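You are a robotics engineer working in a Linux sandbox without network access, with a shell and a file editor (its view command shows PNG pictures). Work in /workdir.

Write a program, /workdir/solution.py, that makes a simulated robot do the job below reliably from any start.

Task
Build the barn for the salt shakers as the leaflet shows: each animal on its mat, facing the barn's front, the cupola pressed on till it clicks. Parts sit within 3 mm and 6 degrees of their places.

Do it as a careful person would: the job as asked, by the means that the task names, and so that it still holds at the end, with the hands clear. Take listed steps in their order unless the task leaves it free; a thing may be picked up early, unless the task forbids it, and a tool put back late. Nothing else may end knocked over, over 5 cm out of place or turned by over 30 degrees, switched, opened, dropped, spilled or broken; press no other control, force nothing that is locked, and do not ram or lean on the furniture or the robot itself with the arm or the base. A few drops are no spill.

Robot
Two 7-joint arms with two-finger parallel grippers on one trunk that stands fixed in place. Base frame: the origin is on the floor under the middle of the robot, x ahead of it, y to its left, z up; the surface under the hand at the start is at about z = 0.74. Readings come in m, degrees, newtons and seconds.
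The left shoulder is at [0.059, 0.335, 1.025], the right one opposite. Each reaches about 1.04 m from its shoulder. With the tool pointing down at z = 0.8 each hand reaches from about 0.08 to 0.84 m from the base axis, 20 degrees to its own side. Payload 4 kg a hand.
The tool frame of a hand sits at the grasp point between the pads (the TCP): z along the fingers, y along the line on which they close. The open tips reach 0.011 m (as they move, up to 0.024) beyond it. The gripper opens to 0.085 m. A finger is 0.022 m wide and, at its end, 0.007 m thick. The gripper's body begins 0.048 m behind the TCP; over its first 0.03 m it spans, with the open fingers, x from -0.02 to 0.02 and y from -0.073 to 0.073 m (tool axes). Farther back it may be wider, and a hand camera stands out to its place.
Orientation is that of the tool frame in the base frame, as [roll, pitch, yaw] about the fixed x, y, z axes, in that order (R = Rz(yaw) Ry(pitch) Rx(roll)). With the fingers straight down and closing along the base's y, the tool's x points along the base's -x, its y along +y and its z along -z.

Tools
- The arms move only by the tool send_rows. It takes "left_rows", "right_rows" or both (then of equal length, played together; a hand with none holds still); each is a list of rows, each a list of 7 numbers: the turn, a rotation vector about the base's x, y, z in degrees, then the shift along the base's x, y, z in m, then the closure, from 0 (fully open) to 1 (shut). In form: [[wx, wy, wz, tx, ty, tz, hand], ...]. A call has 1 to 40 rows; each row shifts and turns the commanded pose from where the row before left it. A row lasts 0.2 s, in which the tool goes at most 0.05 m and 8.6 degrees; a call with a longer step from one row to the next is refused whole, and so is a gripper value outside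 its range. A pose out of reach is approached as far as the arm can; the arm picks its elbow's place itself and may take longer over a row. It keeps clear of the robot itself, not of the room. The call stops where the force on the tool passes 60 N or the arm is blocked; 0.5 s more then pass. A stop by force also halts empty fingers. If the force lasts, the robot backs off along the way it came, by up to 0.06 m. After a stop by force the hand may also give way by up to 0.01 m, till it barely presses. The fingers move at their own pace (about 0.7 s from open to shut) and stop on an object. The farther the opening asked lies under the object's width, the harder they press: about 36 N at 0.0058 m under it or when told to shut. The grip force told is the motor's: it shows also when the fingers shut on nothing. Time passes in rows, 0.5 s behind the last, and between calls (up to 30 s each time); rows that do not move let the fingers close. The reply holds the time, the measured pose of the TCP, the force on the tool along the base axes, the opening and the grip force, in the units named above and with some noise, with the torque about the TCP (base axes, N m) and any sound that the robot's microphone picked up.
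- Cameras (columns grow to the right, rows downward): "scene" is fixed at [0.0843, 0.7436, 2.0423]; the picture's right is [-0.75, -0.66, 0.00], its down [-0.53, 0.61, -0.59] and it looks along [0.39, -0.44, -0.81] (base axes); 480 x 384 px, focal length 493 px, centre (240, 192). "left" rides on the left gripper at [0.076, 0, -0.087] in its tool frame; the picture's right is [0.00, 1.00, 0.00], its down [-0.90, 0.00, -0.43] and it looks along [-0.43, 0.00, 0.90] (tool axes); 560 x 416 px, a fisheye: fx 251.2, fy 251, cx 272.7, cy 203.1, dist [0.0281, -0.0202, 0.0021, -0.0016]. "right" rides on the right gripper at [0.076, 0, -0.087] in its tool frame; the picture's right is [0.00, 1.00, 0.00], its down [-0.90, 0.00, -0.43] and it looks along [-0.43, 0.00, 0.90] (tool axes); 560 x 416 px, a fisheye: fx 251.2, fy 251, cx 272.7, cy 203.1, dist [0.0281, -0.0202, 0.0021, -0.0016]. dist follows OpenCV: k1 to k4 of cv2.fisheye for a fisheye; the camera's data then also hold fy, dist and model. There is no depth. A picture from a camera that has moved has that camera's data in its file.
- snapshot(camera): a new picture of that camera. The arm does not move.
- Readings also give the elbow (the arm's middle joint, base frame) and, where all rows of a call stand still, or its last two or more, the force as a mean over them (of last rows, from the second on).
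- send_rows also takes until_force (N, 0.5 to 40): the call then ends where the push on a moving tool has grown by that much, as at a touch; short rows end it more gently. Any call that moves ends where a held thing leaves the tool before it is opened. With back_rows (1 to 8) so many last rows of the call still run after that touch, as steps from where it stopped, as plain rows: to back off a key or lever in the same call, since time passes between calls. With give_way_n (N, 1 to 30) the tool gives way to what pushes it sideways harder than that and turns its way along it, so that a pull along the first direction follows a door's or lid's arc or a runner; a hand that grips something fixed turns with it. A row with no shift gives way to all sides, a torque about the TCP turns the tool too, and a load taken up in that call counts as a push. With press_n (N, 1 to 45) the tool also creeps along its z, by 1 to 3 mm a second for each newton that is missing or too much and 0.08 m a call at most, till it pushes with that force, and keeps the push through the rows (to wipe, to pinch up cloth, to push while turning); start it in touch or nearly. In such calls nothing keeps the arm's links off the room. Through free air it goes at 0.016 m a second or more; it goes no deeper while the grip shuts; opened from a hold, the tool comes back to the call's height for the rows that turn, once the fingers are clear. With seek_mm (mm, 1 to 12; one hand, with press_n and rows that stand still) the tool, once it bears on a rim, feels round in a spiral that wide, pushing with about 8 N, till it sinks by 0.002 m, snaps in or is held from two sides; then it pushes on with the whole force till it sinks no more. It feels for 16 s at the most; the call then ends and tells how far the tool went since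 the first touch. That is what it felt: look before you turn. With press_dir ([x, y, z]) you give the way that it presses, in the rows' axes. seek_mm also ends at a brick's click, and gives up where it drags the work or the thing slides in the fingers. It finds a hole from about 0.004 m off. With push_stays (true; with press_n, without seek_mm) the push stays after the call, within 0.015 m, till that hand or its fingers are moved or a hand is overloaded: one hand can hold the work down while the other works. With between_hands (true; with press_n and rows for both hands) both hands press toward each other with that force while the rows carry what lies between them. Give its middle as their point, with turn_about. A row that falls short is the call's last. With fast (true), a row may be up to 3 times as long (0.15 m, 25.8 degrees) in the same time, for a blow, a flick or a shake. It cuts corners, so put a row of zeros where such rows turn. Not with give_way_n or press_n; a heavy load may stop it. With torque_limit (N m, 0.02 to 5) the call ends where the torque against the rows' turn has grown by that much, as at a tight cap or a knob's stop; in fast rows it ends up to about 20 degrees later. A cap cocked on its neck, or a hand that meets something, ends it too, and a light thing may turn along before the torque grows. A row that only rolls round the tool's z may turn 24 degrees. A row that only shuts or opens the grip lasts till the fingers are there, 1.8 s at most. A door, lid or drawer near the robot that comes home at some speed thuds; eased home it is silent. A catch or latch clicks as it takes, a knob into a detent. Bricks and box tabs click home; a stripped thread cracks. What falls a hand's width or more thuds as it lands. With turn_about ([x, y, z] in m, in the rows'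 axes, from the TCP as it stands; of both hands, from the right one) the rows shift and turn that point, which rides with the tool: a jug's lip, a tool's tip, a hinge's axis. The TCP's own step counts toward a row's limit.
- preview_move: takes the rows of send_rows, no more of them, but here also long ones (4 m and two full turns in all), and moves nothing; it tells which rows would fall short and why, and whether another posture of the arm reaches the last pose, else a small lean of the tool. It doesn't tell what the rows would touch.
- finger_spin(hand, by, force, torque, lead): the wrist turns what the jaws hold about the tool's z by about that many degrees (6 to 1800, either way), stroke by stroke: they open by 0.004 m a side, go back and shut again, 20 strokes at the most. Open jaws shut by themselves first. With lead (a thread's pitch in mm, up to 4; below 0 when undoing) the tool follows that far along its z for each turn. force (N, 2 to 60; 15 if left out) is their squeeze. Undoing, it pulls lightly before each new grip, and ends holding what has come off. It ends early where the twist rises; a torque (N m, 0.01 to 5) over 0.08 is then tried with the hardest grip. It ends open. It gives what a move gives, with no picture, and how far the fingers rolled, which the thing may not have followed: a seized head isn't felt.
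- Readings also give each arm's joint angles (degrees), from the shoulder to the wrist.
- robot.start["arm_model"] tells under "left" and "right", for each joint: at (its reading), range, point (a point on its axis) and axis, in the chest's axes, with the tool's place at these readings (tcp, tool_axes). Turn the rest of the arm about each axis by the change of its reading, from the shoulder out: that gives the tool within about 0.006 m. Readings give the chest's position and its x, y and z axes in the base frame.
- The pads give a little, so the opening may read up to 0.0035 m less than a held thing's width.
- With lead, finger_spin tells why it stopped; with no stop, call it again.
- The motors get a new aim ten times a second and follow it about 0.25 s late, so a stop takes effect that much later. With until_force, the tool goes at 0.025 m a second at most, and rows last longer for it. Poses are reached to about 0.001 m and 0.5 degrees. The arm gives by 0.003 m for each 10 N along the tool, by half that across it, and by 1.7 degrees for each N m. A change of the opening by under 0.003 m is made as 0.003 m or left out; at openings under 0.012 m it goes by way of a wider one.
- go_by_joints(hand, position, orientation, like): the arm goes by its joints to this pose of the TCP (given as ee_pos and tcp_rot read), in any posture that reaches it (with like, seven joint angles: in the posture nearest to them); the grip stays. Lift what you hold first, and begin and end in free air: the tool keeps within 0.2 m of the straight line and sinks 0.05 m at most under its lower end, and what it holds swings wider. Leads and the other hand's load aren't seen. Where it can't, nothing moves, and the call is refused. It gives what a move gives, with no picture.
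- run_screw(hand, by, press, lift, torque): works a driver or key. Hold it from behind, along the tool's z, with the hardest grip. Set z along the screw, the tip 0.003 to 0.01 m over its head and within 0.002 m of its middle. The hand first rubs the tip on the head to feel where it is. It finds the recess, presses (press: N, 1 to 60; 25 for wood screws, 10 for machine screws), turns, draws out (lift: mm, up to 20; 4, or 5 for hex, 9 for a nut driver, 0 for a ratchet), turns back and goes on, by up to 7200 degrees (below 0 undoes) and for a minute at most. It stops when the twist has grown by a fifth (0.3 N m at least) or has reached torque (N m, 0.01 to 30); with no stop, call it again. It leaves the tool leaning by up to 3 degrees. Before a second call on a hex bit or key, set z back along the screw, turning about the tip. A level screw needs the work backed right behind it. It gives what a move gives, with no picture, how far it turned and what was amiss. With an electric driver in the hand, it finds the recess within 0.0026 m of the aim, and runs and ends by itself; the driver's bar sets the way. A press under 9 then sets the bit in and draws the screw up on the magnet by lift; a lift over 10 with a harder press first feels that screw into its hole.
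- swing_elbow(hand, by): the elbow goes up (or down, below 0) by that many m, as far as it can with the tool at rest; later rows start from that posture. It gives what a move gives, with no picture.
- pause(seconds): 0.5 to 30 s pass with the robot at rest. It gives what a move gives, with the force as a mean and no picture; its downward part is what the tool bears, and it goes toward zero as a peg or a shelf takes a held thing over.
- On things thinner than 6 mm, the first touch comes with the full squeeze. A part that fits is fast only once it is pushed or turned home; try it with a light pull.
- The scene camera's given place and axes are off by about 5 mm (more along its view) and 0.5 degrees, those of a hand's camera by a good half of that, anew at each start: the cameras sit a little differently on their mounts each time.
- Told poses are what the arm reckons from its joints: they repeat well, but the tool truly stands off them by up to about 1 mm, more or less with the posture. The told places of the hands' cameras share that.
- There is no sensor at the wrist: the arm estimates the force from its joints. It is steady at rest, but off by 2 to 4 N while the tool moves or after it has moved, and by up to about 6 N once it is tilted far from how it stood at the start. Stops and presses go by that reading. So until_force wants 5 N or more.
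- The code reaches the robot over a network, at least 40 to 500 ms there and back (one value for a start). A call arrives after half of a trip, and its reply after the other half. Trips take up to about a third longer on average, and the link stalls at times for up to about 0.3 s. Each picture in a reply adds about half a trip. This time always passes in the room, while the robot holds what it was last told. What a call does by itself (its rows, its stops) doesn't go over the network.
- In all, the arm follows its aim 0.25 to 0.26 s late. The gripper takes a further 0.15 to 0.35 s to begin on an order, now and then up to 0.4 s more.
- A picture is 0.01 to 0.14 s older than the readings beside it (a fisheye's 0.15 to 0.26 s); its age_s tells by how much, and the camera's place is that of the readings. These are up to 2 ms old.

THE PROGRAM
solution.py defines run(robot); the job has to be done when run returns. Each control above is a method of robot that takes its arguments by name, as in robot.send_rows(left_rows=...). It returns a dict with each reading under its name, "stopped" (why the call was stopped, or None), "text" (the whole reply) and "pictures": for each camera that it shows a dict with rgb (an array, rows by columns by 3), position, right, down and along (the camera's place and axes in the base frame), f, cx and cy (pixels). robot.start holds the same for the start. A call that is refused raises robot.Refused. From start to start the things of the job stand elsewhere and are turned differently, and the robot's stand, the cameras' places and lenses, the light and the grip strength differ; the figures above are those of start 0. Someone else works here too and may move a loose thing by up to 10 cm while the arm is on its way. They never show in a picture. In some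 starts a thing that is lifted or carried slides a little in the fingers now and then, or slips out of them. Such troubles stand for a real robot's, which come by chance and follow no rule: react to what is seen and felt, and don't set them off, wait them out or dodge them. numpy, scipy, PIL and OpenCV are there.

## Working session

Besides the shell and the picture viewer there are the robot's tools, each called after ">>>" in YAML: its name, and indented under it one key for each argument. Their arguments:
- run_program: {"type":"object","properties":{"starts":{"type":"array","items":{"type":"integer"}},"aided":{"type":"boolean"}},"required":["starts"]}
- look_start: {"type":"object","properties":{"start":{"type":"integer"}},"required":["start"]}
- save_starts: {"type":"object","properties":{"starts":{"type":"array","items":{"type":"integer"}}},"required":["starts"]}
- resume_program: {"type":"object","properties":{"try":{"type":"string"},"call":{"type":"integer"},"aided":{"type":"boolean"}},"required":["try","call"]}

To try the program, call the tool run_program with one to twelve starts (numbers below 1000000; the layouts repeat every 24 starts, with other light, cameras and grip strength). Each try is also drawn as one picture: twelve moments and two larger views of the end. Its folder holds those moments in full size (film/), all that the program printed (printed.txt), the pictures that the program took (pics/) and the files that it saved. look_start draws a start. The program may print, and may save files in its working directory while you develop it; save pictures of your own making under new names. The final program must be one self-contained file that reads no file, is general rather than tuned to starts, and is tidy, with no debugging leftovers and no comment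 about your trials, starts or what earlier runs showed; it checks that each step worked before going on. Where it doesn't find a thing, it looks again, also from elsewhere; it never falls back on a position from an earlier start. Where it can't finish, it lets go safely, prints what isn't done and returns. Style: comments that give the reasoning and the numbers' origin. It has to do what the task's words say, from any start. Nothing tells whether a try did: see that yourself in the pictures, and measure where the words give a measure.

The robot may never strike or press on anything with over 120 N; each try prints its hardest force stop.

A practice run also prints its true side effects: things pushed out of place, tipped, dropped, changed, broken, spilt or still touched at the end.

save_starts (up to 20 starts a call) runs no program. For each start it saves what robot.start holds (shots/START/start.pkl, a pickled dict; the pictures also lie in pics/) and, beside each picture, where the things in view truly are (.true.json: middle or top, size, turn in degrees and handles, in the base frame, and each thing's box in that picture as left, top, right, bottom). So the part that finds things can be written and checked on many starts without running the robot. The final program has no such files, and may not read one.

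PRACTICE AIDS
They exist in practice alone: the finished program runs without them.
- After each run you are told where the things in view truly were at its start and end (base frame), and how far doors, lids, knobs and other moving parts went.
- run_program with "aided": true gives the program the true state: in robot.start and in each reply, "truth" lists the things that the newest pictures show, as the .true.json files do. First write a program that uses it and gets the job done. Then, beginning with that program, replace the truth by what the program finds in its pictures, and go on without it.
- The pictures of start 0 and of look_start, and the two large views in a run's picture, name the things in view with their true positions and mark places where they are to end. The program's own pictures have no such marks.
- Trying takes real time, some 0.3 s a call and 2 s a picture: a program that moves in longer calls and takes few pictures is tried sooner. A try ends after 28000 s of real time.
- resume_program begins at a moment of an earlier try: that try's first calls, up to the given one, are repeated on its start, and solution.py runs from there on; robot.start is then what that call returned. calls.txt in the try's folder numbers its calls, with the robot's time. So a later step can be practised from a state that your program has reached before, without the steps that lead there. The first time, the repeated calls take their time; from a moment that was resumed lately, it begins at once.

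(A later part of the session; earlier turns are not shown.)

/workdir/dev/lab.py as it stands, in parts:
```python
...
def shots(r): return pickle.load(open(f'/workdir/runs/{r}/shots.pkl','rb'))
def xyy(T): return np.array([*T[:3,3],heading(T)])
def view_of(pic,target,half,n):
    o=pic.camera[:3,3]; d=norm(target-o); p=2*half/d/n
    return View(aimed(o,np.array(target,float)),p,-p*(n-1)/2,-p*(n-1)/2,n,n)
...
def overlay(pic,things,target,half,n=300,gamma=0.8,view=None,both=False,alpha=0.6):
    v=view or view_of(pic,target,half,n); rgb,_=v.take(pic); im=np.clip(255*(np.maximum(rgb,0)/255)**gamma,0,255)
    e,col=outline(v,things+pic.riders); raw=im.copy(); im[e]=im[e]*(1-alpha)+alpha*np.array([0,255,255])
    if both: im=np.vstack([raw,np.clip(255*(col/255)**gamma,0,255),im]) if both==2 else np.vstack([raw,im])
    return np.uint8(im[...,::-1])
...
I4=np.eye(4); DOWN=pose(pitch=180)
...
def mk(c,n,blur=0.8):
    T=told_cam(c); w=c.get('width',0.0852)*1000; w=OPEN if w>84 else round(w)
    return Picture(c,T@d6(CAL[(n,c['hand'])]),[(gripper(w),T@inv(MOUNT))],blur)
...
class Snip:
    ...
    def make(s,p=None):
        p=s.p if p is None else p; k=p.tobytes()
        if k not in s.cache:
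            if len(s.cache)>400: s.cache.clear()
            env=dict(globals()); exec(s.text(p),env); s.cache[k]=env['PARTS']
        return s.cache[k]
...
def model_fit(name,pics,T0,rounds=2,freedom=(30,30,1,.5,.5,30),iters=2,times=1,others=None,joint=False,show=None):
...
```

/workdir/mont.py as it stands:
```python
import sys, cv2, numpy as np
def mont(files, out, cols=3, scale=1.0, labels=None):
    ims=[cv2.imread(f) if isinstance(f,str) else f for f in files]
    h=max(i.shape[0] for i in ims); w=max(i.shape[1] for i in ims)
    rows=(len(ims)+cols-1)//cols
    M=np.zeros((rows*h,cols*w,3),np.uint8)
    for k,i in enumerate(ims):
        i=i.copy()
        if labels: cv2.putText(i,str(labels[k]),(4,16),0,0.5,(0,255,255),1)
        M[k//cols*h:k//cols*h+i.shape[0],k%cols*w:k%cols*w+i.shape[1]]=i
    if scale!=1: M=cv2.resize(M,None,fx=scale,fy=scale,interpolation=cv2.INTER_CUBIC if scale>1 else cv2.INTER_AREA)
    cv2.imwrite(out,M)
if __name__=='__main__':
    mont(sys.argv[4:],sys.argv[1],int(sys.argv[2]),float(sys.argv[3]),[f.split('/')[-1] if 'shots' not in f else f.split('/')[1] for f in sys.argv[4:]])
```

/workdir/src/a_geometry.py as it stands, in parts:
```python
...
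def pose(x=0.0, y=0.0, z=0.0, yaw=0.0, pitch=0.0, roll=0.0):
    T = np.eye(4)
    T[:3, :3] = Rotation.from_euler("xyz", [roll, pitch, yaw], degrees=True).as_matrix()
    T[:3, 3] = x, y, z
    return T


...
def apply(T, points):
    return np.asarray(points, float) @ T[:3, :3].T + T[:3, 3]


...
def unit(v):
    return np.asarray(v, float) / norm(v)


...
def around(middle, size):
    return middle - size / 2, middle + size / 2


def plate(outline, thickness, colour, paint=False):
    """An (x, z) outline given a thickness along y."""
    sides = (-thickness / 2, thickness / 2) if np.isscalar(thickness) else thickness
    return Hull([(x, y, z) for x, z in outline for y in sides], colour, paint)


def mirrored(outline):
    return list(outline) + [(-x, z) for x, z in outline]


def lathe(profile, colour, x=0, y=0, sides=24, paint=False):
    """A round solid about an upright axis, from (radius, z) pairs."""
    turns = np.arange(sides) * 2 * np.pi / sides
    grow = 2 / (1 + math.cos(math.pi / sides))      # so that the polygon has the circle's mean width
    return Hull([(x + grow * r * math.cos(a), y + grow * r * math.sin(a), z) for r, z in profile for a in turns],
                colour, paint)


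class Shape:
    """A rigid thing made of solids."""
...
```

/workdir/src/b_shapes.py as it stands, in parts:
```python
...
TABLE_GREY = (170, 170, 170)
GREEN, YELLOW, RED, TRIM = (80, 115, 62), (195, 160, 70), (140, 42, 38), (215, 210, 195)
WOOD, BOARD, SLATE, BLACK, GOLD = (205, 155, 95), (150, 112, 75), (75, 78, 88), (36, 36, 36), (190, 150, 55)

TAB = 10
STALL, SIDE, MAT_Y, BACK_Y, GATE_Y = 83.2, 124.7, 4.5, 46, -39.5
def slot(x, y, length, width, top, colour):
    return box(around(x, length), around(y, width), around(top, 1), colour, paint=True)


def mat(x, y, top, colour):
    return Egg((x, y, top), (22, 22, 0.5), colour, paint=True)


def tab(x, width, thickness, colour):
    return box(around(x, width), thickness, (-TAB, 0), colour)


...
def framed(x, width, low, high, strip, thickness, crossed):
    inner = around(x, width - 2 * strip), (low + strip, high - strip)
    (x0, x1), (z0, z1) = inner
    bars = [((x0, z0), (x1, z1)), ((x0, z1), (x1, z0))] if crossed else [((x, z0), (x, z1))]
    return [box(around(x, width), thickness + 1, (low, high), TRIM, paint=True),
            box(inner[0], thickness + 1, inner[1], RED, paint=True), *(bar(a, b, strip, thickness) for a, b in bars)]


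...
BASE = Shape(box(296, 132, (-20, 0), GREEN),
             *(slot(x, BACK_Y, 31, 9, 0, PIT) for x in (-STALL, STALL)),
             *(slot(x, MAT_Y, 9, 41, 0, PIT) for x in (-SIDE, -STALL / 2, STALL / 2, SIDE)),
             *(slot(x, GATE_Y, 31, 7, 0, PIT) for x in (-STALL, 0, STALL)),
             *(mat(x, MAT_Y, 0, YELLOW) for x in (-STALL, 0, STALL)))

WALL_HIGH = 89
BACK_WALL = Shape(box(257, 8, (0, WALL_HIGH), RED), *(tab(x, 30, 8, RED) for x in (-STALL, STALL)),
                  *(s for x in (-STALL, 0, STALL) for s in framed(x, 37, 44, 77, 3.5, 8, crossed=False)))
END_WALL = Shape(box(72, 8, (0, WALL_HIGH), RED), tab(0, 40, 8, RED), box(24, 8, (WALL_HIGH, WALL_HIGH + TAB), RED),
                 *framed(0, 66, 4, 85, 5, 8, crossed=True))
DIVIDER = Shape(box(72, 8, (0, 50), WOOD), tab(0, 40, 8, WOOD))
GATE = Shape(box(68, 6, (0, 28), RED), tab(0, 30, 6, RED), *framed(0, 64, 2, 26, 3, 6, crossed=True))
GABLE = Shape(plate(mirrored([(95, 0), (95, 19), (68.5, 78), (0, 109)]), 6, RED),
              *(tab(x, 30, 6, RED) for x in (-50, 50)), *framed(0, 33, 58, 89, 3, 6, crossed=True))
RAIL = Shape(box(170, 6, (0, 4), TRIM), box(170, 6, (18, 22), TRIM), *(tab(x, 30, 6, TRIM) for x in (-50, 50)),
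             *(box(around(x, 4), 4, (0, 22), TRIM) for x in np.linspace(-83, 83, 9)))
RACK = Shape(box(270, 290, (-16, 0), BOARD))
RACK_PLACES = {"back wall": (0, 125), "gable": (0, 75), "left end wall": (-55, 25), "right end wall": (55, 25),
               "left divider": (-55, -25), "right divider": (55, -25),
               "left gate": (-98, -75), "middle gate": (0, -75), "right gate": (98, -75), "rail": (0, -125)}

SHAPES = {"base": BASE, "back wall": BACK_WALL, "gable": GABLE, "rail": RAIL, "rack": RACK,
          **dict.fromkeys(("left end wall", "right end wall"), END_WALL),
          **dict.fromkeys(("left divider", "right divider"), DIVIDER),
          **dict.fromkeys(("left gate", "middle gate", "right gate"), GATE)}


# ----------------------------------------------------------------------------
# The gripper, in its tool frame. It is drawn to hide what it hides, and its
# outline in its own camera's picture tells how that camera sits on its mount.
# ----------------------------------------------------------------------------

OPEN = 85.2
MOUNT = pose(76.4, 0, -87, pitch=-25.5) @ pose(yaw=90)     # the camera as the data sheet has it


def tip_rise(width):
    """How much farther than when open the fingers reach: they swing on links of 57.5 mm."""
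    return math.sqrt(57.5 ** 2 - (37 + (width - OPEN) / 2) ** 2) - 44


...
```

View /workdir/v/a.png

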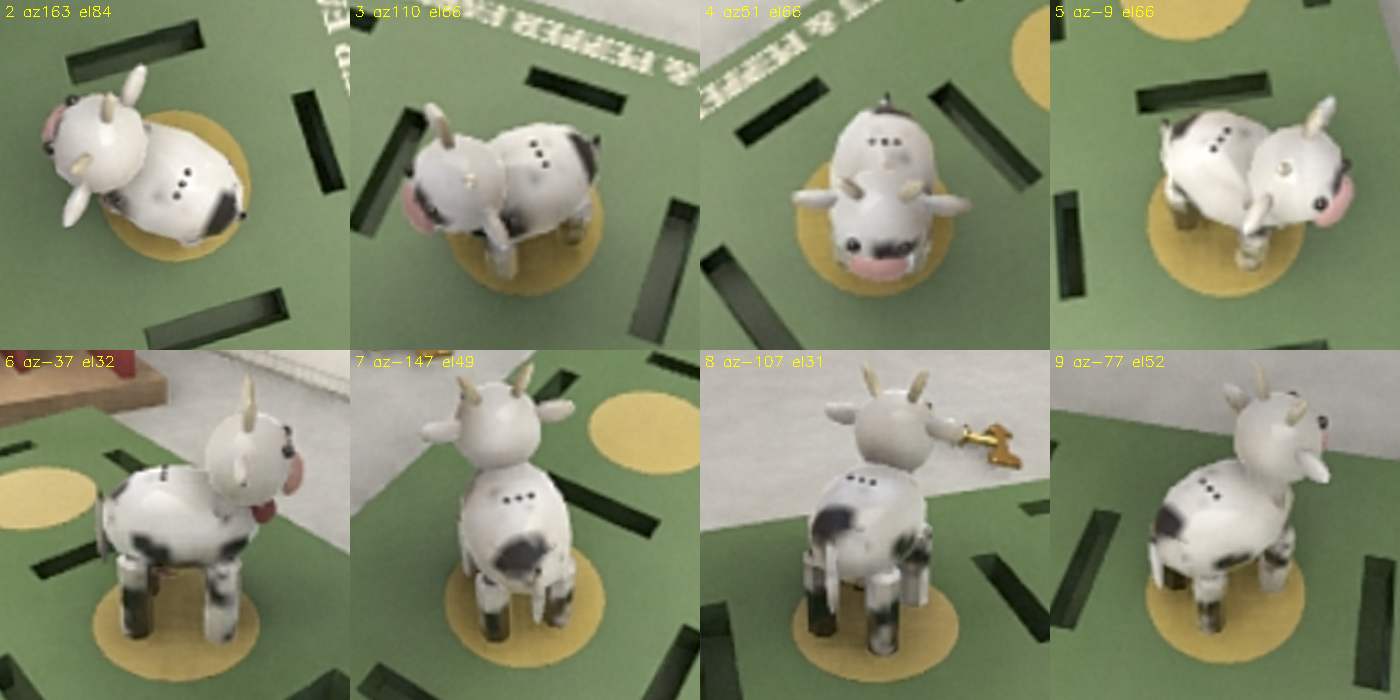

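View /workdir/v/b.png

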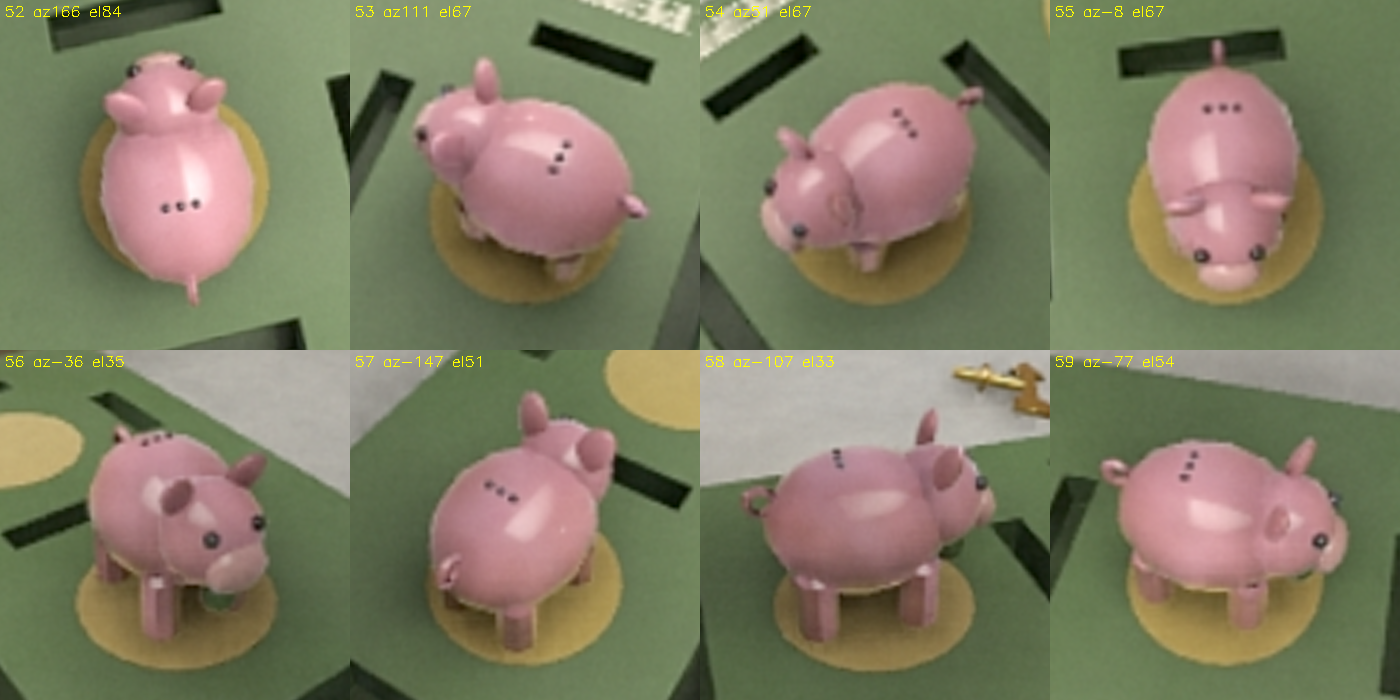

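View /workdir/v/c.png

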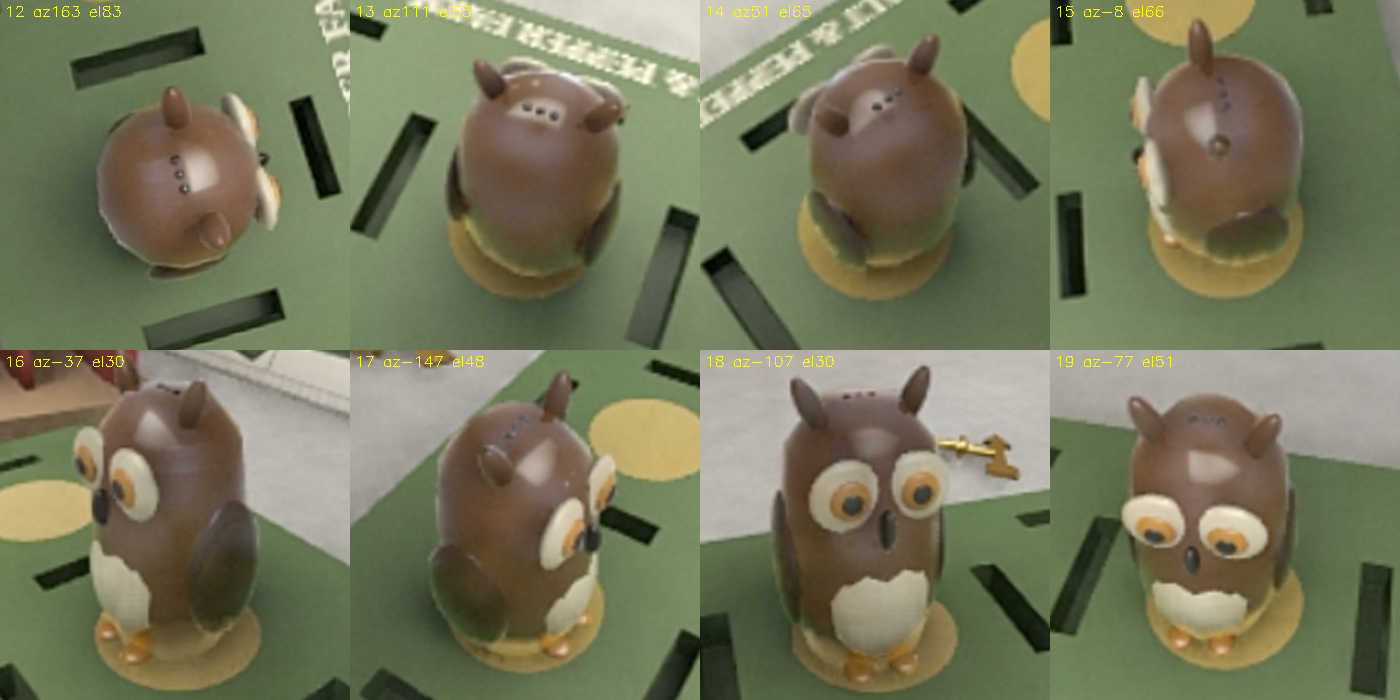

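View /workdir/v/d.png

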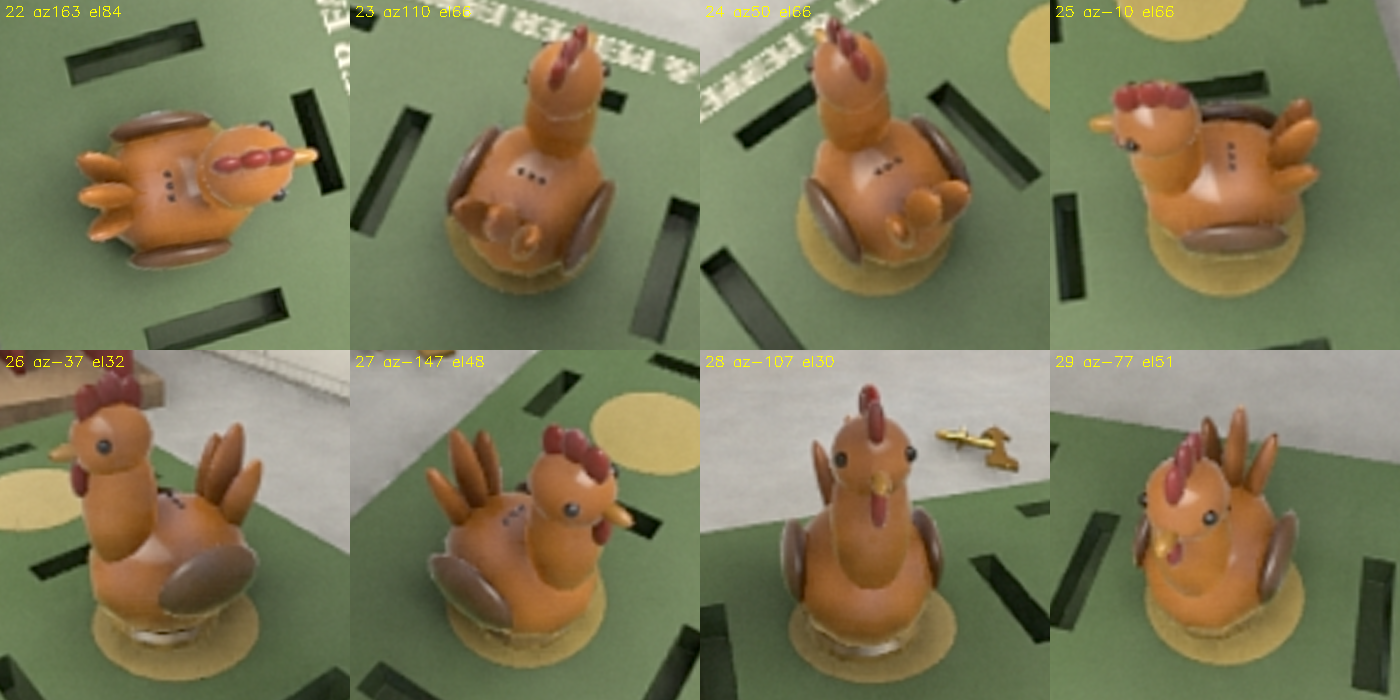

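View /workdir/v/e.png

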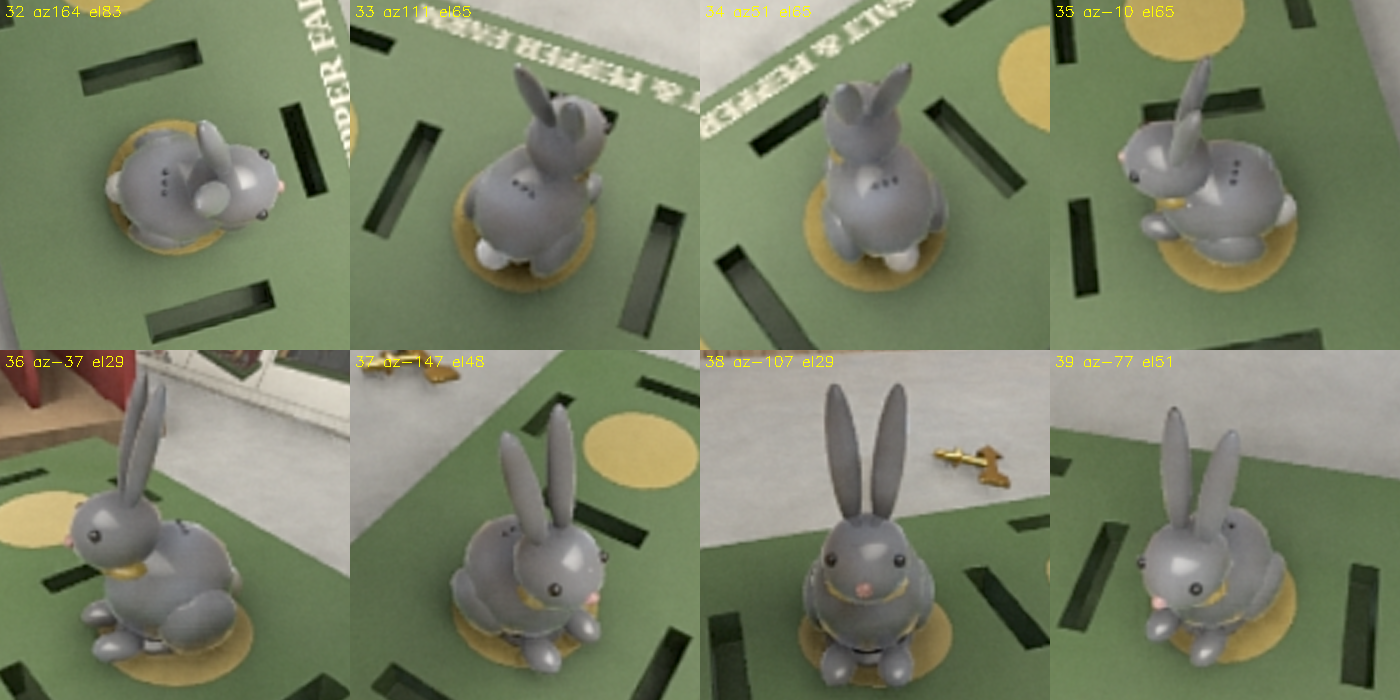

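View /workdir/v/f.png

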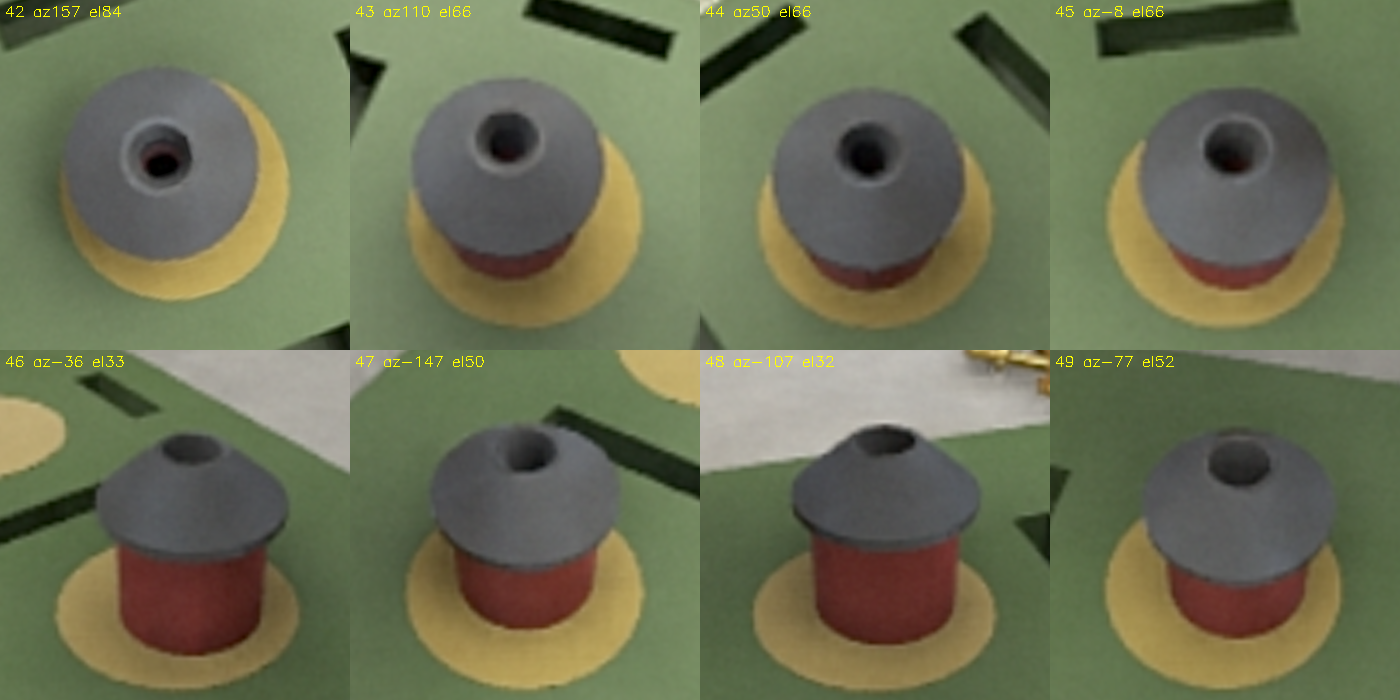

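```bash
cd /workdir && cat > t2.py <<'EOF'
exec(open('dev/lab.py').read())
S=shots('006_start15'); B=pose(560.17,-44.79,759.68,-84.07); M=B@pose(0,4.5)
def tri(k,half,zc,pts):
    A=np.zeros((3,3)); b=np.zeros(3)
    for X,Y in pts:
        t=int(X//350)+4*int(Y//350); p=mk(S[k+2+t],15); v=view_of(p,apply(M,(0,0,zc)),half,350); E=inv(M)@v.eye
        d=E[:3,:3]@unit([v.left+v.pitch*(X%350),v.top+v.pitch*(Y%350),1]); P=np.eye(3)-np.outer(d,d); A+=P; b+=P@E[:3,3]
    return np.linalg.solve(A,b)
def do(name,k,half,zc,D,front,back,org):
    P={n:tri(k,half,zc,p) for n,p in D.items()}; d=P[front]-P[back]; yaw=np.degrees(np.arctan2(d[1],d[0]))+90
    o=np.mean([P[n] for n in org],0); T=pose(o[0],o[1],0,yaw); print(name,xyy(T))
    for n,p in P.items(): print('   ',n,apply(inv(T),p).round(1))
do('cow',0,42,30,dict(head=[(98,143),(246,455),(895,430),(500,428)],body=[(180,185),(180,515),(865,525),(515,522)],earR=[(815,198),(945,430),(556,410),(72,207)],earL=[(945,204),(843,412),(442,432),(135,85)],
 hornR=[(848,186),(915,380),(523,378),(82,165)],hornL=[(912,187),(872,380),(468,388),(108,108)],muzzle=[(55,125),(876,265),(290,470),(1335,200)],eyeR=[(853,245),(1321,204),(288,445)],
 holes=[(182,183),(884,143),(519,497),(862,480)],tail=[(103,520),(831,575),(538,598)],footBR=[(137,630),(882,647),(1211,627)],footFR=[(221,636),(1273,584),(1249,262)],bell=[(264,511),(264,511)][:1]+[(876,250)]),'head','holes',['body'])
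do('pig',50,36,20,dict(head=[(163,100),(212,525),(948,495),(1228,230)],body=[(177,190),(155,510),(858,518),(1223,155)],earR=[(122,108),(1183,206),(176,497),(946,468)],earL=[(205,95),(1270,200),(247,470),(928,428)],
 muzzle=[(235,572),(1227,275),(982,507)],eyeR=[(211,540),(1202,257),(133,72),(1320,541)],holes=[(181,206),(1223,108),(502,491),(1188,466)],tail=[(757,501),(1113,471),(1218,52),(193,290)],footBR=[(818,632),(516,642),(1152,594)],footFR=[(918,617),(159,630),(1246,620)],bell=[(218,596),(950,548)]),'head','tail',['footBR','footFR'][:0]+['body'])
do('owl',10,42,33,dict(holes=[(179,174),(540,111),(885,101),(1207,420),(858,395)],eyeR=[(843,493),(1153,520),(562,535)],eyeL=[(922,484),(1232,533),(133,484)],earR=[(808,404),(1147,420),(494,466)],earL=[(915,390),(1263,435),(194,404)],beak=[(887,529),(1191,559),(101,506),(592,538)],
 wingL=[(224,566),(1247,232),(835,225)],footL=[(903,660),(1217,649),(134,650)],belly=[(879,610),(1199,605),(120,585)]),'beak','holes',['holes'])
do('hen',20,42,30,dict(head=[(248,165),(112,440),(574,495),(873,452),(1157,120)],body=[(175,190),(160,560),(525,560),(865,565)],beak=[(302,156),(63,452),(620,516),(1103,124)],eyeL=[(104,446),(1210,517),(1131,145)],
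 comb=[(257,160),(110,396),(573,445),(1152,96)],wingL=[(206,580),(1234,238),(833,218),(163,125)],tailM=[(105,197),(228,462),(467,467),(1237,440)],tailL=[(100,168),(245,492),(1262,462)],wattle=[(79,481),(602,530),(878,510)],holes=[(169,186),(531,176),(887,166),(1232,157)],neck=[(120,510),(562,548),(873,540)]),'head','holes',['body'])
do('rabbit',30,45,35,dict(head=[(240,185),(116,530),(560,570),(865,560),(1165,160)],body=[(172,190),(168,575),(525,570),(1220,195)],nose=[(281,187),(69,541),(864,590),(1158,603)],eyeL=[(95,537),(899,561),(1195,589)],
 earL=[(148,445),(888,450),(1217,485),(560,465)],haunchL=[(198,620),(1238,247),(840,238)],footL=[(116,647),(897,667),(1208,648),(1160,226)],tail=[(116,188),(491,254),(902,257),(1283,209)],holes=[(164,182),(524,189),(884,182),(1236,173)]),'head','tail',['body'])
do('cupola',40,30,18,dict(top=[(158,155),(507,137),(868,151),(1237,148),(191,448),(884,439)],rim=[(162,164),(508,168),(869,178),(1235,176),(193,510),(886,503)],foot=[(192,615),(886,606),(525,575)]),'top','rim',['rim'])
EOF
python t2.py
```

```text
cow [ -1.94   1.06   0.   137.99]
    head [ -0.1 -16.6  47.8]
    body [ 0.  -0.  30.8]
    earR [ -6.3 -15.3  51.9]
    earL [  6.2 -13.2  54.4]
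    hornR [ -2.7 -16.1  60.8]
    hornL [  2.9 -15.4  61.1]
    muzzle [  0.  -27.1  44.8]
    eyeR [ -5.2 -25.4  52.9]
    holes [-0.1  2.  42.6]
    tail [ 0.2 18.2 27.5]
    footBR [-8.9  9.   1.2]
    footFR [ -9.1 -12.8   1. ]
    bell [ -0.9 -21.1  34.3]
pig [-3.71 -0.36  0.   84.82]
    head [  0.4 -18.   27. ]
    body [ 0.   0.  22.1]
    earR [ -1.6 -15.6  34.3]
    earL [  2.7 -16.8  39.9]
    muzzle [ -0.1 -25.9  22.5]
    eyeR [ -0.8 -23.2  27.9]
    holes [ 0.6  3.4 36.4]
    tail [ 0.4 19.7 29. ]
    footBR [-8.4 10.3  0.6]
    footFR [ -8.3 -11.5   0.8]
    bell [  0.4 -20.   12.3]
owl [-3.29  0.11  0.    0.98]
    holes [ 0.   0.  65.1]
    eyeR [ -8.5 -16.   51. ]
    eyeL [  8.2 -15.3  50.3]
    earR [-11.8  -2.8  65.5]
    earL [11.6 -2.1 65.6]
    beak [ -0.  -18.6  42.9]
    wingL [17.4  2.8 27.8]
    footL [  5.2 -16.    2.6]
    belly [ -0.3 -14.6  19. ]
hen [-2.72 -0.88  0.   -8.11]
    head [  0.  -13.1  54. ]
    body [ 0.   0.  19.1]
    beak [  0.5 -24.1  53.8]
    eyeL [  7.  -17.6  56.5]
    comb [  0.3 -12.8  64.3]
    wingL [15.9  2.5 21.8]
    tailM [-0.4 17.4 41.5]
    tailL [ 6.2 18.4 36.1]
    wattle [  0.1 -21.   46.7]
    holes [ 0.   2.9 34.8]
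    neck [ -0.4 -12.1  35.2]
rabbit [ -1.95  -0.28   0.   -18.48]
    head [ -0.3 -15.2  34.8]
    body [ 0.   0.  17.9]
    nose [ -0.  -26.4  34.4]
    eyeL [  7.3 -21.   38.6]
    earL [ 5. -7. 59.]
    haunchL [13.1  5.3 10.9]
    footL [  7.7 -17.9   4. ]
    tail [-0.3 18.  12.3]
    holes [-0.1  3.4 33.3]
cupola [  2.32   1.39   0.   151.71]
    top [ 0.  -0.1 33.4]
    rim [ 0.   0.  21.5]
    foot [-0.3 -0.5 -1.3]
```

```bash
cd /workdir && grep -i "grip" runs/006_start15/printed.txt | head -20; python - <<'EOF'
s=open('src/b_shapes.py').read()
a=s.index('WALL_HIGH = 89'); b=s.index('RACK_PLACES')
s=s[:a]+'''WALL_HIGH = 89
BACK_WALL = Shape(box(256.5, 8, (0, WALL_HIGH), RED), *(tab(x, 30, 8, RED) for x in (-STALL, STALL)),
                  *(s for x in (-STALL, 0, STALL) for s in framed(x, 36, 43.5, 77, 3.5, 8, crossed=False)))
END_WALL = Shape(box(72, 8, (0, WALL_HIGH), RED), tab(0, 40, 8, RED), box(24, 8, (WALL_HIGH, WALL_HIGH + 8), RED),
                 *framed(0, 69.5, 1, 88, 5.2, 8, crossed=True))
DIVIDER = Shape(box(72, 8, (0, 50), WOOD), tab(0, 40, 8, WOOD))
GATE = Shape(box(67.6, 6, (0, 28), RED), tab(0, 30, 6, RED), *framed(0, 65.5, 1, 27, 3.5, 6, crossed=True))
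GABLE = Shape(plate(mirrored([(95, 0), (95, 19), (69, 78.7), (0, 108.5)]), 6, RED),
              *(tab(x, 30, 6, RED) for x in (-50, 50)), *framed(0, 32, 57.7, 89.2, 3.7, 6, crossed=True))
RAIL = Shape(box(170, 6, (0, 5), TRIM), box(170, 6, (16, 22), TRIM), *(tab(x, 30, 6, TRIM) for x in (-50, 50)),
             *(box(around(x, 6), 5, (0, 20), TRIM) for x in np.linspace(-81, 81, 9)))
LOFT_THICK, LOFT_MAT, LOFT_SLOT_Y, EAVE_X = 10, 40, 38, 105.5
KNOT = (70, 55, 40)
LOFT = Shape(box(277, 102, (-LOFT_THICK, 0), WOOD), box(10, 40, (0, 29), WOOD),
             *(s for side in (-1, 1) for s in (
                 slot(side * SIDE, 0, 9, 25, 0, KNOT), slot(side * EAVE_X, 0, 9, 61, 0, KNOT),
                 slot(side * 50, LOFT_SLOT_Y, 31, 7, 0, KNOT), slot(side * 50, -LOFT_SLOT_Y, 31, 7, 0, KNOT),
                 mat(side * LOFT_MAT, 0, 0, YELLOW))))


def gambrel(thickness, y, colour):
    eave, knee, ridge = np.array([(114, 10), (78.7, 89), (0, 123.4)])
    inner = [corner - thickness * np.array(way) for corner, way in ((eave, (1.08, 0)), (knee, (0.66, 0.8)), (ridge, (0, 1.08)))]
    return [plate(np.multiply(outline, (side, 1)), y, colour) for side in (-1, 1)
            for outline in ([eave, knee, *inner[:2]], [knee, ridge, *inner[1:]])]


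PLINTH = 140
ROOF = Shape(*gambrel(5, 93, SLATE), *gambrel(7.5, (-48.6, -46.5), TRIM), *gambrel(7.5, (46.5, 48.6), TRIM),
             *(box(around(x, 16), 94, (0, 13), TRIM) for x in (-EAVE_X, EAVE_X)),
             *(box(around(x, 8), 60, (-TAB, 0), WOOD) for x in (-EAVE_X, EAVE_X)),
             box(32, 32, (110, PLINTH), TRIM), lathe([(5, 130), (5, 147), (4, 149)], BOARD))
RACK_HOLE = 118.5
RACK = Shape(box(270, 290, (-16, 0), BOARD), slot(RACK_HOLE, 0, 7.7, 7.7, 0, BLACK))
'''+s[b:]
s=s.replace('(140, 42, 38), (215, 210, 195)','(145, 50, 45), (225, 215, 200)').replace('(205, 155, 95), (150, 112, 75), (75, 78, 88), (36, 36, 36)','(200, 160, 108), (148, 118, 88), (79, 81, 87), (40, 40, 40)')
s=s.replace('''def tab(x''','''def pair(centre, radii, colour, roll=0, pitch=0, yaw=0, paint=False):
    """An ellipsoid and its mirror image in the plane x = 0."""
    return [Egg(np.multiply(centre, (side, 1, 1)), radii, colour, roll, side * pitch, side * yaw, paint) for side in (-1, 1)]


def ball(centre, radius, colour):
    return Egg(centre, (radius,) * 3, colour)


def tab(x''')
s=s.replace('"rack": RACK,','"rack": RACK, "loft": LOFT, "roof": ROOF,')
open('src/b_shapes.py','w').write(s)
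EOF
cat > dev/s_cow.txt <<'EOF'
HIDE=(215,212,210); HORN=(190,175,145); PINK=(205,140,145); 
lx,ly,lr=«9|1»,«11|1»,«3.4|1»
COW = Shape(Egg((0,0,«30.5»),(«13»,«19.5»,«12»),HIDE), Egg((0,«-16.6»,«48»),(«10.5»,«10.5»,«10.5»),HIDE),
  *(lathe([(lr,0),(lr,22)],(140,135,125),x,y,sides=8) for x in (-lx,lx) for y in (-ly,ly)),
  *pair((«14»,«-14.3»,«52»),(«5»,«1.8|1»,«2.6|1»),HIDE,pitch=«-10|15»), *pair((«6.5»,«-15.7»,«60.5»),(h:=«1.6|1»,h,«4.5»),HORN,pitch=«25|15»),
  Egg((0,«-25»,«45»),(«6.5»,«3.5»,«4.5»),PINK), *pair((«5.2|1»,«-25.3|1»,«52.5|1»),(1.5,1.5,1.5),BLACK),
  Egg((0,«19.8»,«26»),(1.3,1.3,«9»),(140,135,125)), ball((0,«-20.5»,«34.3»),«3|1»,RED),
  Egg((«1»,«14»,«37.5»),(«5.5»,«5.5»,«5.5»),(70,68,70),paint=True),
  Egg((«-10»,«8»,«25»),(r1:=«5»,r1,r1),(70,68,70),paint=True), Egg((«-9»,«-12»,«25»),(r2:=«5»,r2,r2),(70,68,70),paint=True),
  Egg((«9»,«-12»,«35»),(r3:=«5»,r3,r3),(70,68,70),paint=True),
  Egg((0,«2»,42.5),(«4|1»,0.8,2),(70,68,70),paint=True))
PARTS=[(COW,I4)]
EOF
cat > dev/s_pig.txt <<'EOF'
PINK=(205,140,150)
lx,ly,lr=«8.4|1»,«11|1»,«3.4|1»
PIG = Shape(Egg((0,0,«23»),(«14.5»,«19.5»,«13.3»),PINK), Egg((0,«-17»,«27»),(«10»,«10»,«10»),PINK),
  *(lathe([(lr,0),(lr,15)],(160,115,110),x,y,sides=8) for x in (-lx,lx) for y in (-ly,ly)),
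  *pair((«8»,«-16»,«37.5»),(«3|1»,«2|1»,«5»),PINK,pitch=«25|15»,roll=«10|15»),
  Egg((0,«-25.5»,«23»),(«6»,«3.5»,«4.5»),(205,160,160)), *pair((«5.2|1»,«-24.5|1»,«30|1»),(1.5,1.5,1.5),BLACK),
  Egg((0,«21»,«28.5»),(1.2,«3.5|1»,«3.5|1»),PINK),
  Egg((0,«3.4»,36),(«4|1»,0.8,2),(100,70,80),paint=True))
PARTS=[(PIG,I4)]
EOF
cat > dev/s_owl.txt <<'EOF'
BROWN=(125,88,68); CREAM=(210,205,185); ORANGE=(185,115,58)
OWL = Shape(lathe([(«12»,0),(«16.5»,«8»),(«18»,«20»),(«17.5»,«35»),(«17»,«50»),(«14»,«58»),(«7»,«63.7»),(0,«65»)],BROWN,sides=20),
  *pair((«8.3|1»,«-15.5|1»,«50.5|1»),(e:=«7.5|1»,«2.2|1»,e),CREAM,yaw=«20|15»), *pair((«8.6|1»,«-17.2|1»,«50.3|1»),(i:=«4.5|1»,1.5,i),ORANGE,yaw=20),
  *pair((«8.9|1»,«-18.3|1»,«50.3|1»),(2.3,1,2.3),BLACK,yaw=20),
  *pair((«11.7»,«-2.5»,«65»),(«2.8|1»,«2.8|1»,«6.5»),BROWN,pitch=«25|15»), Egg((0,«-18.3»,«43»),(2,2,«5»),BLACK),
  *pair((«17»,«2.8»,«27.8»),(«3|1»,«9»,«16»),(85,65,55),roll=«0|10»), *pair((«5.2»,«-15.5»,«2.6»),(«3.5|1»,«5»,«2.6|1»),ORANGE),
  Egg((0,«-16»,«19»),(«11»,8,«14»),CREAM,paint=True))
PARTS=[(OWL,I4)]
EOF
cat > dev/s_hen.txt <<'EOF'
ORANGE=(185,112,58); BROWN=(115,82,65)
HEN = Shape(Egg((0,0,«19»),(«16.5»,«19.5»,«16»),ORANGE), lathe([(f:=«11»,0),(f,5)],ORANGE,sides=16),
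  Egg((0,«-11.5»,«39»),(n:=«8»,n,«15»),ORANGE,roll=«8|10»), Egg((0,«-13.1»,«54»),(«8.7»,«9.5»,«9»),ORANGE),
  Egg((0,«-23»,«53.8»),(2,«4»,2),YELLOW), *pair((«7|1»,«-17.6|1»,«56.5|1»),(1.5,1.5,1.5),BLACK),
  *(Egg((0,y,z),(«2|1»,«3.2|1»,«4.2|1»),RED) for y,z in ((«-18»,«62.5»),(«-13»,«64.3»),(«-8»,«63»))), Egg((0,«-21»,«46.7»),(1.8,2.3,4.2),RED),
  *pair((«15.9»,«2.5»,«21.8»),(«3|1»,«13»,«8»),BROWN,roll=«10|15»),
  Egg((0,«16.5»,«40»),(«2.8|1»,«4|1»,«12»),ORANGE,roll=«-20|15»), *pair((«6.2»,«17.5»,«36»),(«2.8|1»,«4|1»,«11»),ORANGE,roll=«-25|15»,pitch=«20|15»),
  Egg((0,«2.9»,34.8),(«4|1»,0.8,2),(80,55,40),paint=True))
PARTS=[(HEN,I4)]
EOF
cat > dev/s_rabbit.txt <<'EOF'
GREY=(135,135,140)
RABBIT = Shape(Egg((0,0,«18»),(«14.5»,«17.5»,«15.5»),GREY), lathe([(f:=«10»,0),(f,5)],GREY,sides=16), Egg((0,«-15.2»,«34.8»),(«10»,«11.5»,«10»),GREY),
  *pair((«5»,«-8»,«58»),(«3.6|1»,«2.3|1»,«16»),GREY,roll=«-12|10»,pitch=«8|10»), ball((0,«-26.2»,«34.4»),1.8,(205,150,155)),
  *pair((«7.3|1»,«-21|1»,«38.6|1»),(1.5,1.5,1.5),BLACK), *pair((«12»,«5.3»,«11»),(«5»,«10»,«8.5»),GREY),
  *pair((«7.7»,«-16.5»,«4»),(«4.2|1»,«7»,«4|1»),GREY), ball((0,«18»,«12.3»),«4.7|1»,(205,205,205)),
  Egg((0,«-11»,«27»),(c:=«11»,c,2),YELLOW,roll=«30|15»),
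  Egg((0,«3.4»,33.3),(«4|1»,0.8,2),(70,70,72),paint=True))
PARTS=[(RABBIT,I4)]
EOF
cat > dev/s_cupola.txt <<'EOF'
CAP=(100,102,108)
CUPOLA = Shape(lathe([(r:=«12|1»,0),(r,21)],RED), lathe([(R:=«15|1»,«20|1»),(R,«22|1»),(«5.7|1»,t:=«33.4|1»)],CAP), Egg((0,0,t),(h:=«4.5|1»,h,0.5),(45,45,47),paint=True))
PARTS=[(CUPOLA,I4)]
EOF
cat > dev/fit_animal.py <<'EOF'
exec(open('dev/lab.py').read())
S=shots('006_start15'); B=pose(560.17,-44.79,759.68,-84.07); M=B@pose(0,4.5)
G=dict(cow=(0,42,30,-1.9,1.1,138),pig=(50,36,20,-3.7,-.4,84.8),owl=(10,42,33,-3.3,.1,1),hen=(20,42,30,-2.7,-.9,-8.1),rabbit=(30,45,35,-2,-.3,-18.5),cupola=(40,30,18,2.3,1.4,0))
for name in sys.argv[1:]:
    k,half,zc,x,y,yaw=G[name]; pics=[mk(S[i],15) for i in range(k+2,k+10)]
    b=fit([(BASE,I4)],B,pics,freedom=(5,5,0,0,0,3)).pose if name=='pig' else B
    sn,poses,th=model_fit(name,pics,M@pose(x,y,0,yaw),freedom=(3,3,0,0,0,0 if name=='cupola' else 10),iters=3,times=3,joint=True,others=[(BASE,b)])
    print(name,xyy(inv(M)@poses[0]))
    for p in pics: f=fit(sn.make(),poses[0],[p],[(BASE,b)],levels=(1.7,1)); print(xyy(inv(poses[0])@f.pose),round(f.score,2),f.doubt[[0,1,5]])
    mont([overlay(p,t,apply(M,(0,0,zc)),half,230,both=2) for p,t in zip(pics,th)],f'v/{name}.png',8)
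EOF
(python dev/fit_animal.py cow owl cupola > v/f1.log 2>&1 &  python dev/fit_animal.py pig hen rabbit > v/f2.log 2>&1; wait); cat v/f1.log
```

```text
right grip 1 0.0384 32.6 26.8
right grip 0 0.0848 0.1 34.3
right grip 1 0.0371 32.7 72.2
right grip 0 0.0851 0.1 79.1
right grip 1 0.0371 32.7 85.6
right grip 0 0.0851 0.1 93.2
right grip 1 0.0376 33.6 130.2
right grip 0 0.0851 0.1 137.4
right grip 1 0.0451 30.6 144.0
right grip 0 0.0851 0.0 152.2
right grip 1 0.0456 31.6 189.5
right grip 0 0.0851 0.1 198.9
right grip 1 0.0416 33.2 205.6
right grip 0 0.0848 0.0 213.9
right grip 1 0.0403 33.0 251.3
right grip 0 0.0851 0.0 258.7
right grip 1 0.0291 32.4 265.4
right grip 0 0.0851 0.0 274.0
right grip 1 0.0291 32.7 310.8
right grip 0 0.0851 0.2 320.2
0 score 0.519 max step 4.00
1 score 0.596 max step 2.14
2 score 0.612 max step 1.57
0 score 0.616 max step 3.01
1 score 0.624 max step 1.62
2 score 0.625 max step 1.37
HIDE=(215,212,210); HORN=(190,175,145); PINK=(205,140,145); 
lx,ly,lr=8.6,9.4,4
COW = Shape(Egg((0,0,30.2),(12.9,17.9,13),HIDE), Egg((0,-16.5,46.9),(10.4,10.1,10.7),HIDE),
  *(lathe([(lr,0),(lr,22)],(140,135,125),x,y,sides=8) for x in (-lx,lx) for y in (-ly,ly)),
  *pair((13.4,-14.7,50.8),(4.9,1.8,2.7),HIDE,pitch=2.7), *pair((5.5,-15.7,58.8),(h:=1.4,h,5.4),HORN,pitch=26.8),
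  Egg((0,-25.7,44.3),(6.5,3.7,4.6),PINK), *pair((5.1,-24.6,51.6),(1.5,1.5,1.5),BLACK),
  Egg((0,18.8,25.7),(1.3,1.3,8.7),(140,135,125)), ball((0,-20.6,34.3),3.1,RED),
  Egg((2.2,13.5,36.9),(6.3,2.9,7),(70,68,70),paint=True),
  Egg((-9.6,8.1,25.4),(r1:=2.7,r1,r1),(70,68,70),paint=True), Egg((-7.9,-12.4,24.4),(r2:=6.3,r2,r2),(70,68,70),paint=True),
  Egg((9.1,-11.1,35.3),(r3:=5.9,r3,r3),(70,68,70),paint=True),
  Egg((0,2.7,42.5),(4.1,0.8,2),(70,68,70),paint=True))
PARTS=[(COW,I4)]

[0.34 0.36 0.28 0.38 0.18 0.29 0.47 0.21 0.29 0.23 0.32 0.41 0.42 0.13 0.2  0.48 0.18 0.25 5.37 0.39 0.17 0.75 0.16 0.92 3.37 0.83 0.57 0.55 0.94 0.87 0.26 0.26 0.31 0.46 1.41 1.49 0.91 1.12 0.66
 0.49 0.36 1.54 0.46 0.29 1.55 1.97 1.79 1.59 1.45 1.76 1.56 1.36 1.24 1.57 1.34 1.36 1.15 0.19 0.44]
[565.93 -42.61 759.68  53.87] [0. 0. 0. 0.]
(30, 40, 26) [25. 33. 17.]
(40, 40, 40) [61. 58. 48.]
(70, 68, 70) [65. 61. 54.]
(80, 115, 62) [ 83. 101.  66.]
(140, 135, 125) [125. 116.  83.]
(190, 175, 145) [208. 193. 161.]
(195, 160, 70) [131. 113.  60.]
(205, 140, 145) [173. 135. 122.]
(215, 212, 210) [210. 204. 192.]
(145, 50, 45) [98. 52. 47.]
(170, 170, 170) [171. 167. 158.]
cow [ -1.57   1.45   0.   137.94]
[0.11 0.1  0.   0.38] 0.78 [0.14 0.15 0.56]
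[-0.28 -0.18  0.    0.32] 0.69 [0.21 0.25 0.89]
[-0.22 -0.13  0.    0.33] 0.75 [0.22 0.23 0.79]
[-0.29 -0.2   0.    0.42] 0.66 [0.22 0.25 0.87]
[ 0.1   0.04  0.   -0.18] 0.57 [0.31 0.31 1.2 ]
[0.04 0.2  0.   0.01] 0.71 [0.18 0.2  0.67]
[ 0.23 -0.67  0.    0.38] 0.56 [0.35 0.19 0.79]
[-0.01  0.    0.    0.12] 0.64 [0.23 0.18 0.79]
0 score 0.457 max step 4.00
1 score 0.545 max step 3.31
2 score 0.570 max step 1.16
0 score 0.576 max step 1.28
1 score 0.579 max step 1.82
2 score 0.581 max step 1.32
BROWN=(125,88,68); CREAM=(210,205,185); ORANGE=(185,115,58)
OWL = Shape(lathe([(9.7,0),(16.5,9.5),(19.1,20.3),(17.8,34.7),(17.1,51.8),(14.2,58.4),(6.6,64),(0,64.6)],BROWN,sides=20),
  *pair((7.7,-15.6,50),(e:=7.6,2.3,e),CREAM,yaw=2), *pair((8.5,-17.2,50),(i:=4.3,1.5,i),ORANGE,yaw=20),
  *pair((7.5,-18.6,49.7),(2.3,1,2.3),BLACK,yaw=20),
  *pair((11.5,-2.7,65.1),(2.5,2.4,6.5),BROWN,pitch=23.4), Egg((0,-18.5,42.8),(2,2,4.7),BLACK),
  *pair((17.7,2.5,27.4),(2.5,10.8,16.6),(85,65,55),roll=-1.9), *pair((5.3,-14.8,1.8),(4.1,5.2,2.2),ORANGE),
  Egg((0,-14.3,20.5),(12,8,12.5),CREAM,paint=True))
PARTS=[(OWL,I4)]

[0.8  0.72 1.3  0.33 0.74 0.65 1.69 0.2  0.61 0.3  0.38 0.47 0.47 1.95 0.18 0.12 0.19 0.15 0.2  1.37 0.31 0.23 0.21 0.27 0.29 0.3  0.3  0.25 0.18 0.47 0.2  0.27 0.59 2.8  0.45 0.76 0.88 0.27 0.34
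 0.58 0.41 0.4  0.69 3.96 0.61 0.97 0.86 0.64 1.03 0.86 1.41 0.66 0.29 1.04]
[564.37 -40.9  759.68 -82.37] [0. 0. 0. 0.]
(30, 40, 26) [25. 33. 18.]
(40, 40, 40) [65. 61. 47.]
(80, 115, 62) [ 83. 101.  64.]
(85, 65, 55) [66. 58. 35.]
(125, 88, 68) [102.  78.  57.]
(185, 115, 58) [156. 118.  63.]
(210, 205, 185) [219. 206. 166.]
(170, 170, 170) [160. 156. 147.]
(195, 160, 70) [119. 102.  53.]
owl [-3.43  0.07  0.    1.7 ]
[-0.08 -0.1   0.   -0.64] 0.58 [0.15 0.22 0.96]
[ 0.33 -0.21  0.   -0.28] 0.43 [0.38 0.36 1.98]
[0.05 0.1  0.   0.01] 0.49 [0.31 0.29 1.49]
[ 0.1  -0.21  0.   -0.36] 0.61 [0.18 0.33 1.03]
[ 0.17  0.68  0.   -0.6 ] 0.67 [0.24 0.36 0.98]
[ 0.42 -0.11  0.   -0.55] 0.63 [0.17 0.3  0.82]
[-0.09 -0.21  0.   -0.23] 0.77 [0.21 0.18 0.7 ]
[-0.18  0.11  0.   -0.37] 0.76 [0.14 0.18 0.67]
0 score 0.657 max step 4.00
1 score 0.801 max step 2.63
2 score 0.833 max step 0.70
0 score 0.851 max step 0.39
1 score 0.853 max step 0.12
2 score 0.853 max step 0.04
CAP=(100,102,108)
CUPOLA = Shape(lathe([(r:=12.8,0),(r,21)],RED), lathe([(R:=16,22.1),(R,24.2),(6.3,t:=33.1)],CAP), Egg((0,0,t),(h:=4.8,h,0.5),(45,45,47),paint=True))
PARTS=[(CUPOLA,I4)]

[0.11 0.08 0.18 0.22 0.34 0.18 0.11]
[566.2  -46.56 759.68 -84.07] [0. 0. 0. 0.]
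(45, 45, 47) [28. 27. 27.]
(80, 115, 62) [80. 98. 62.]
(100, 102, 108) [76. 77. 78.]
(195, 160, 70) [128. 108.  57.]
(30, 40, 26) [19. 26. 14.]
(145, 50, 45) [108.  43.  35.]
(170, 170, 170) [169. 165. 157.]
cupola [2.38 1.32 0.   0.  ]
[-0.22  0.12  0.   -0.82] 0.92 [0.14 0.15 3.26]
[ 0.17 -0.02  0.   -0.14] 0.83 [0.22 0.24 3.37]
[ 0.05 -0.02  0.    1.16] 0.86 [0.22 0.23 3.44]
[ 0.07 -0.04  0.    1.36] 0.86 [0.23 0.19 3.1 ]
[-0.09  0.53  0.    0.33] 0.88 [0.33 0.31 2.91]
[ 0.22  0.08  0.   -0.44] 0.88 [0.23 0.23 2.37]
[-0.07 -0.13  0.    0.31] 0.9 [0.26 0.35 2.8 ]
[-0.24 -0.18  0.   -0.27] 0.93 [0.18 0.21 2.17]
```

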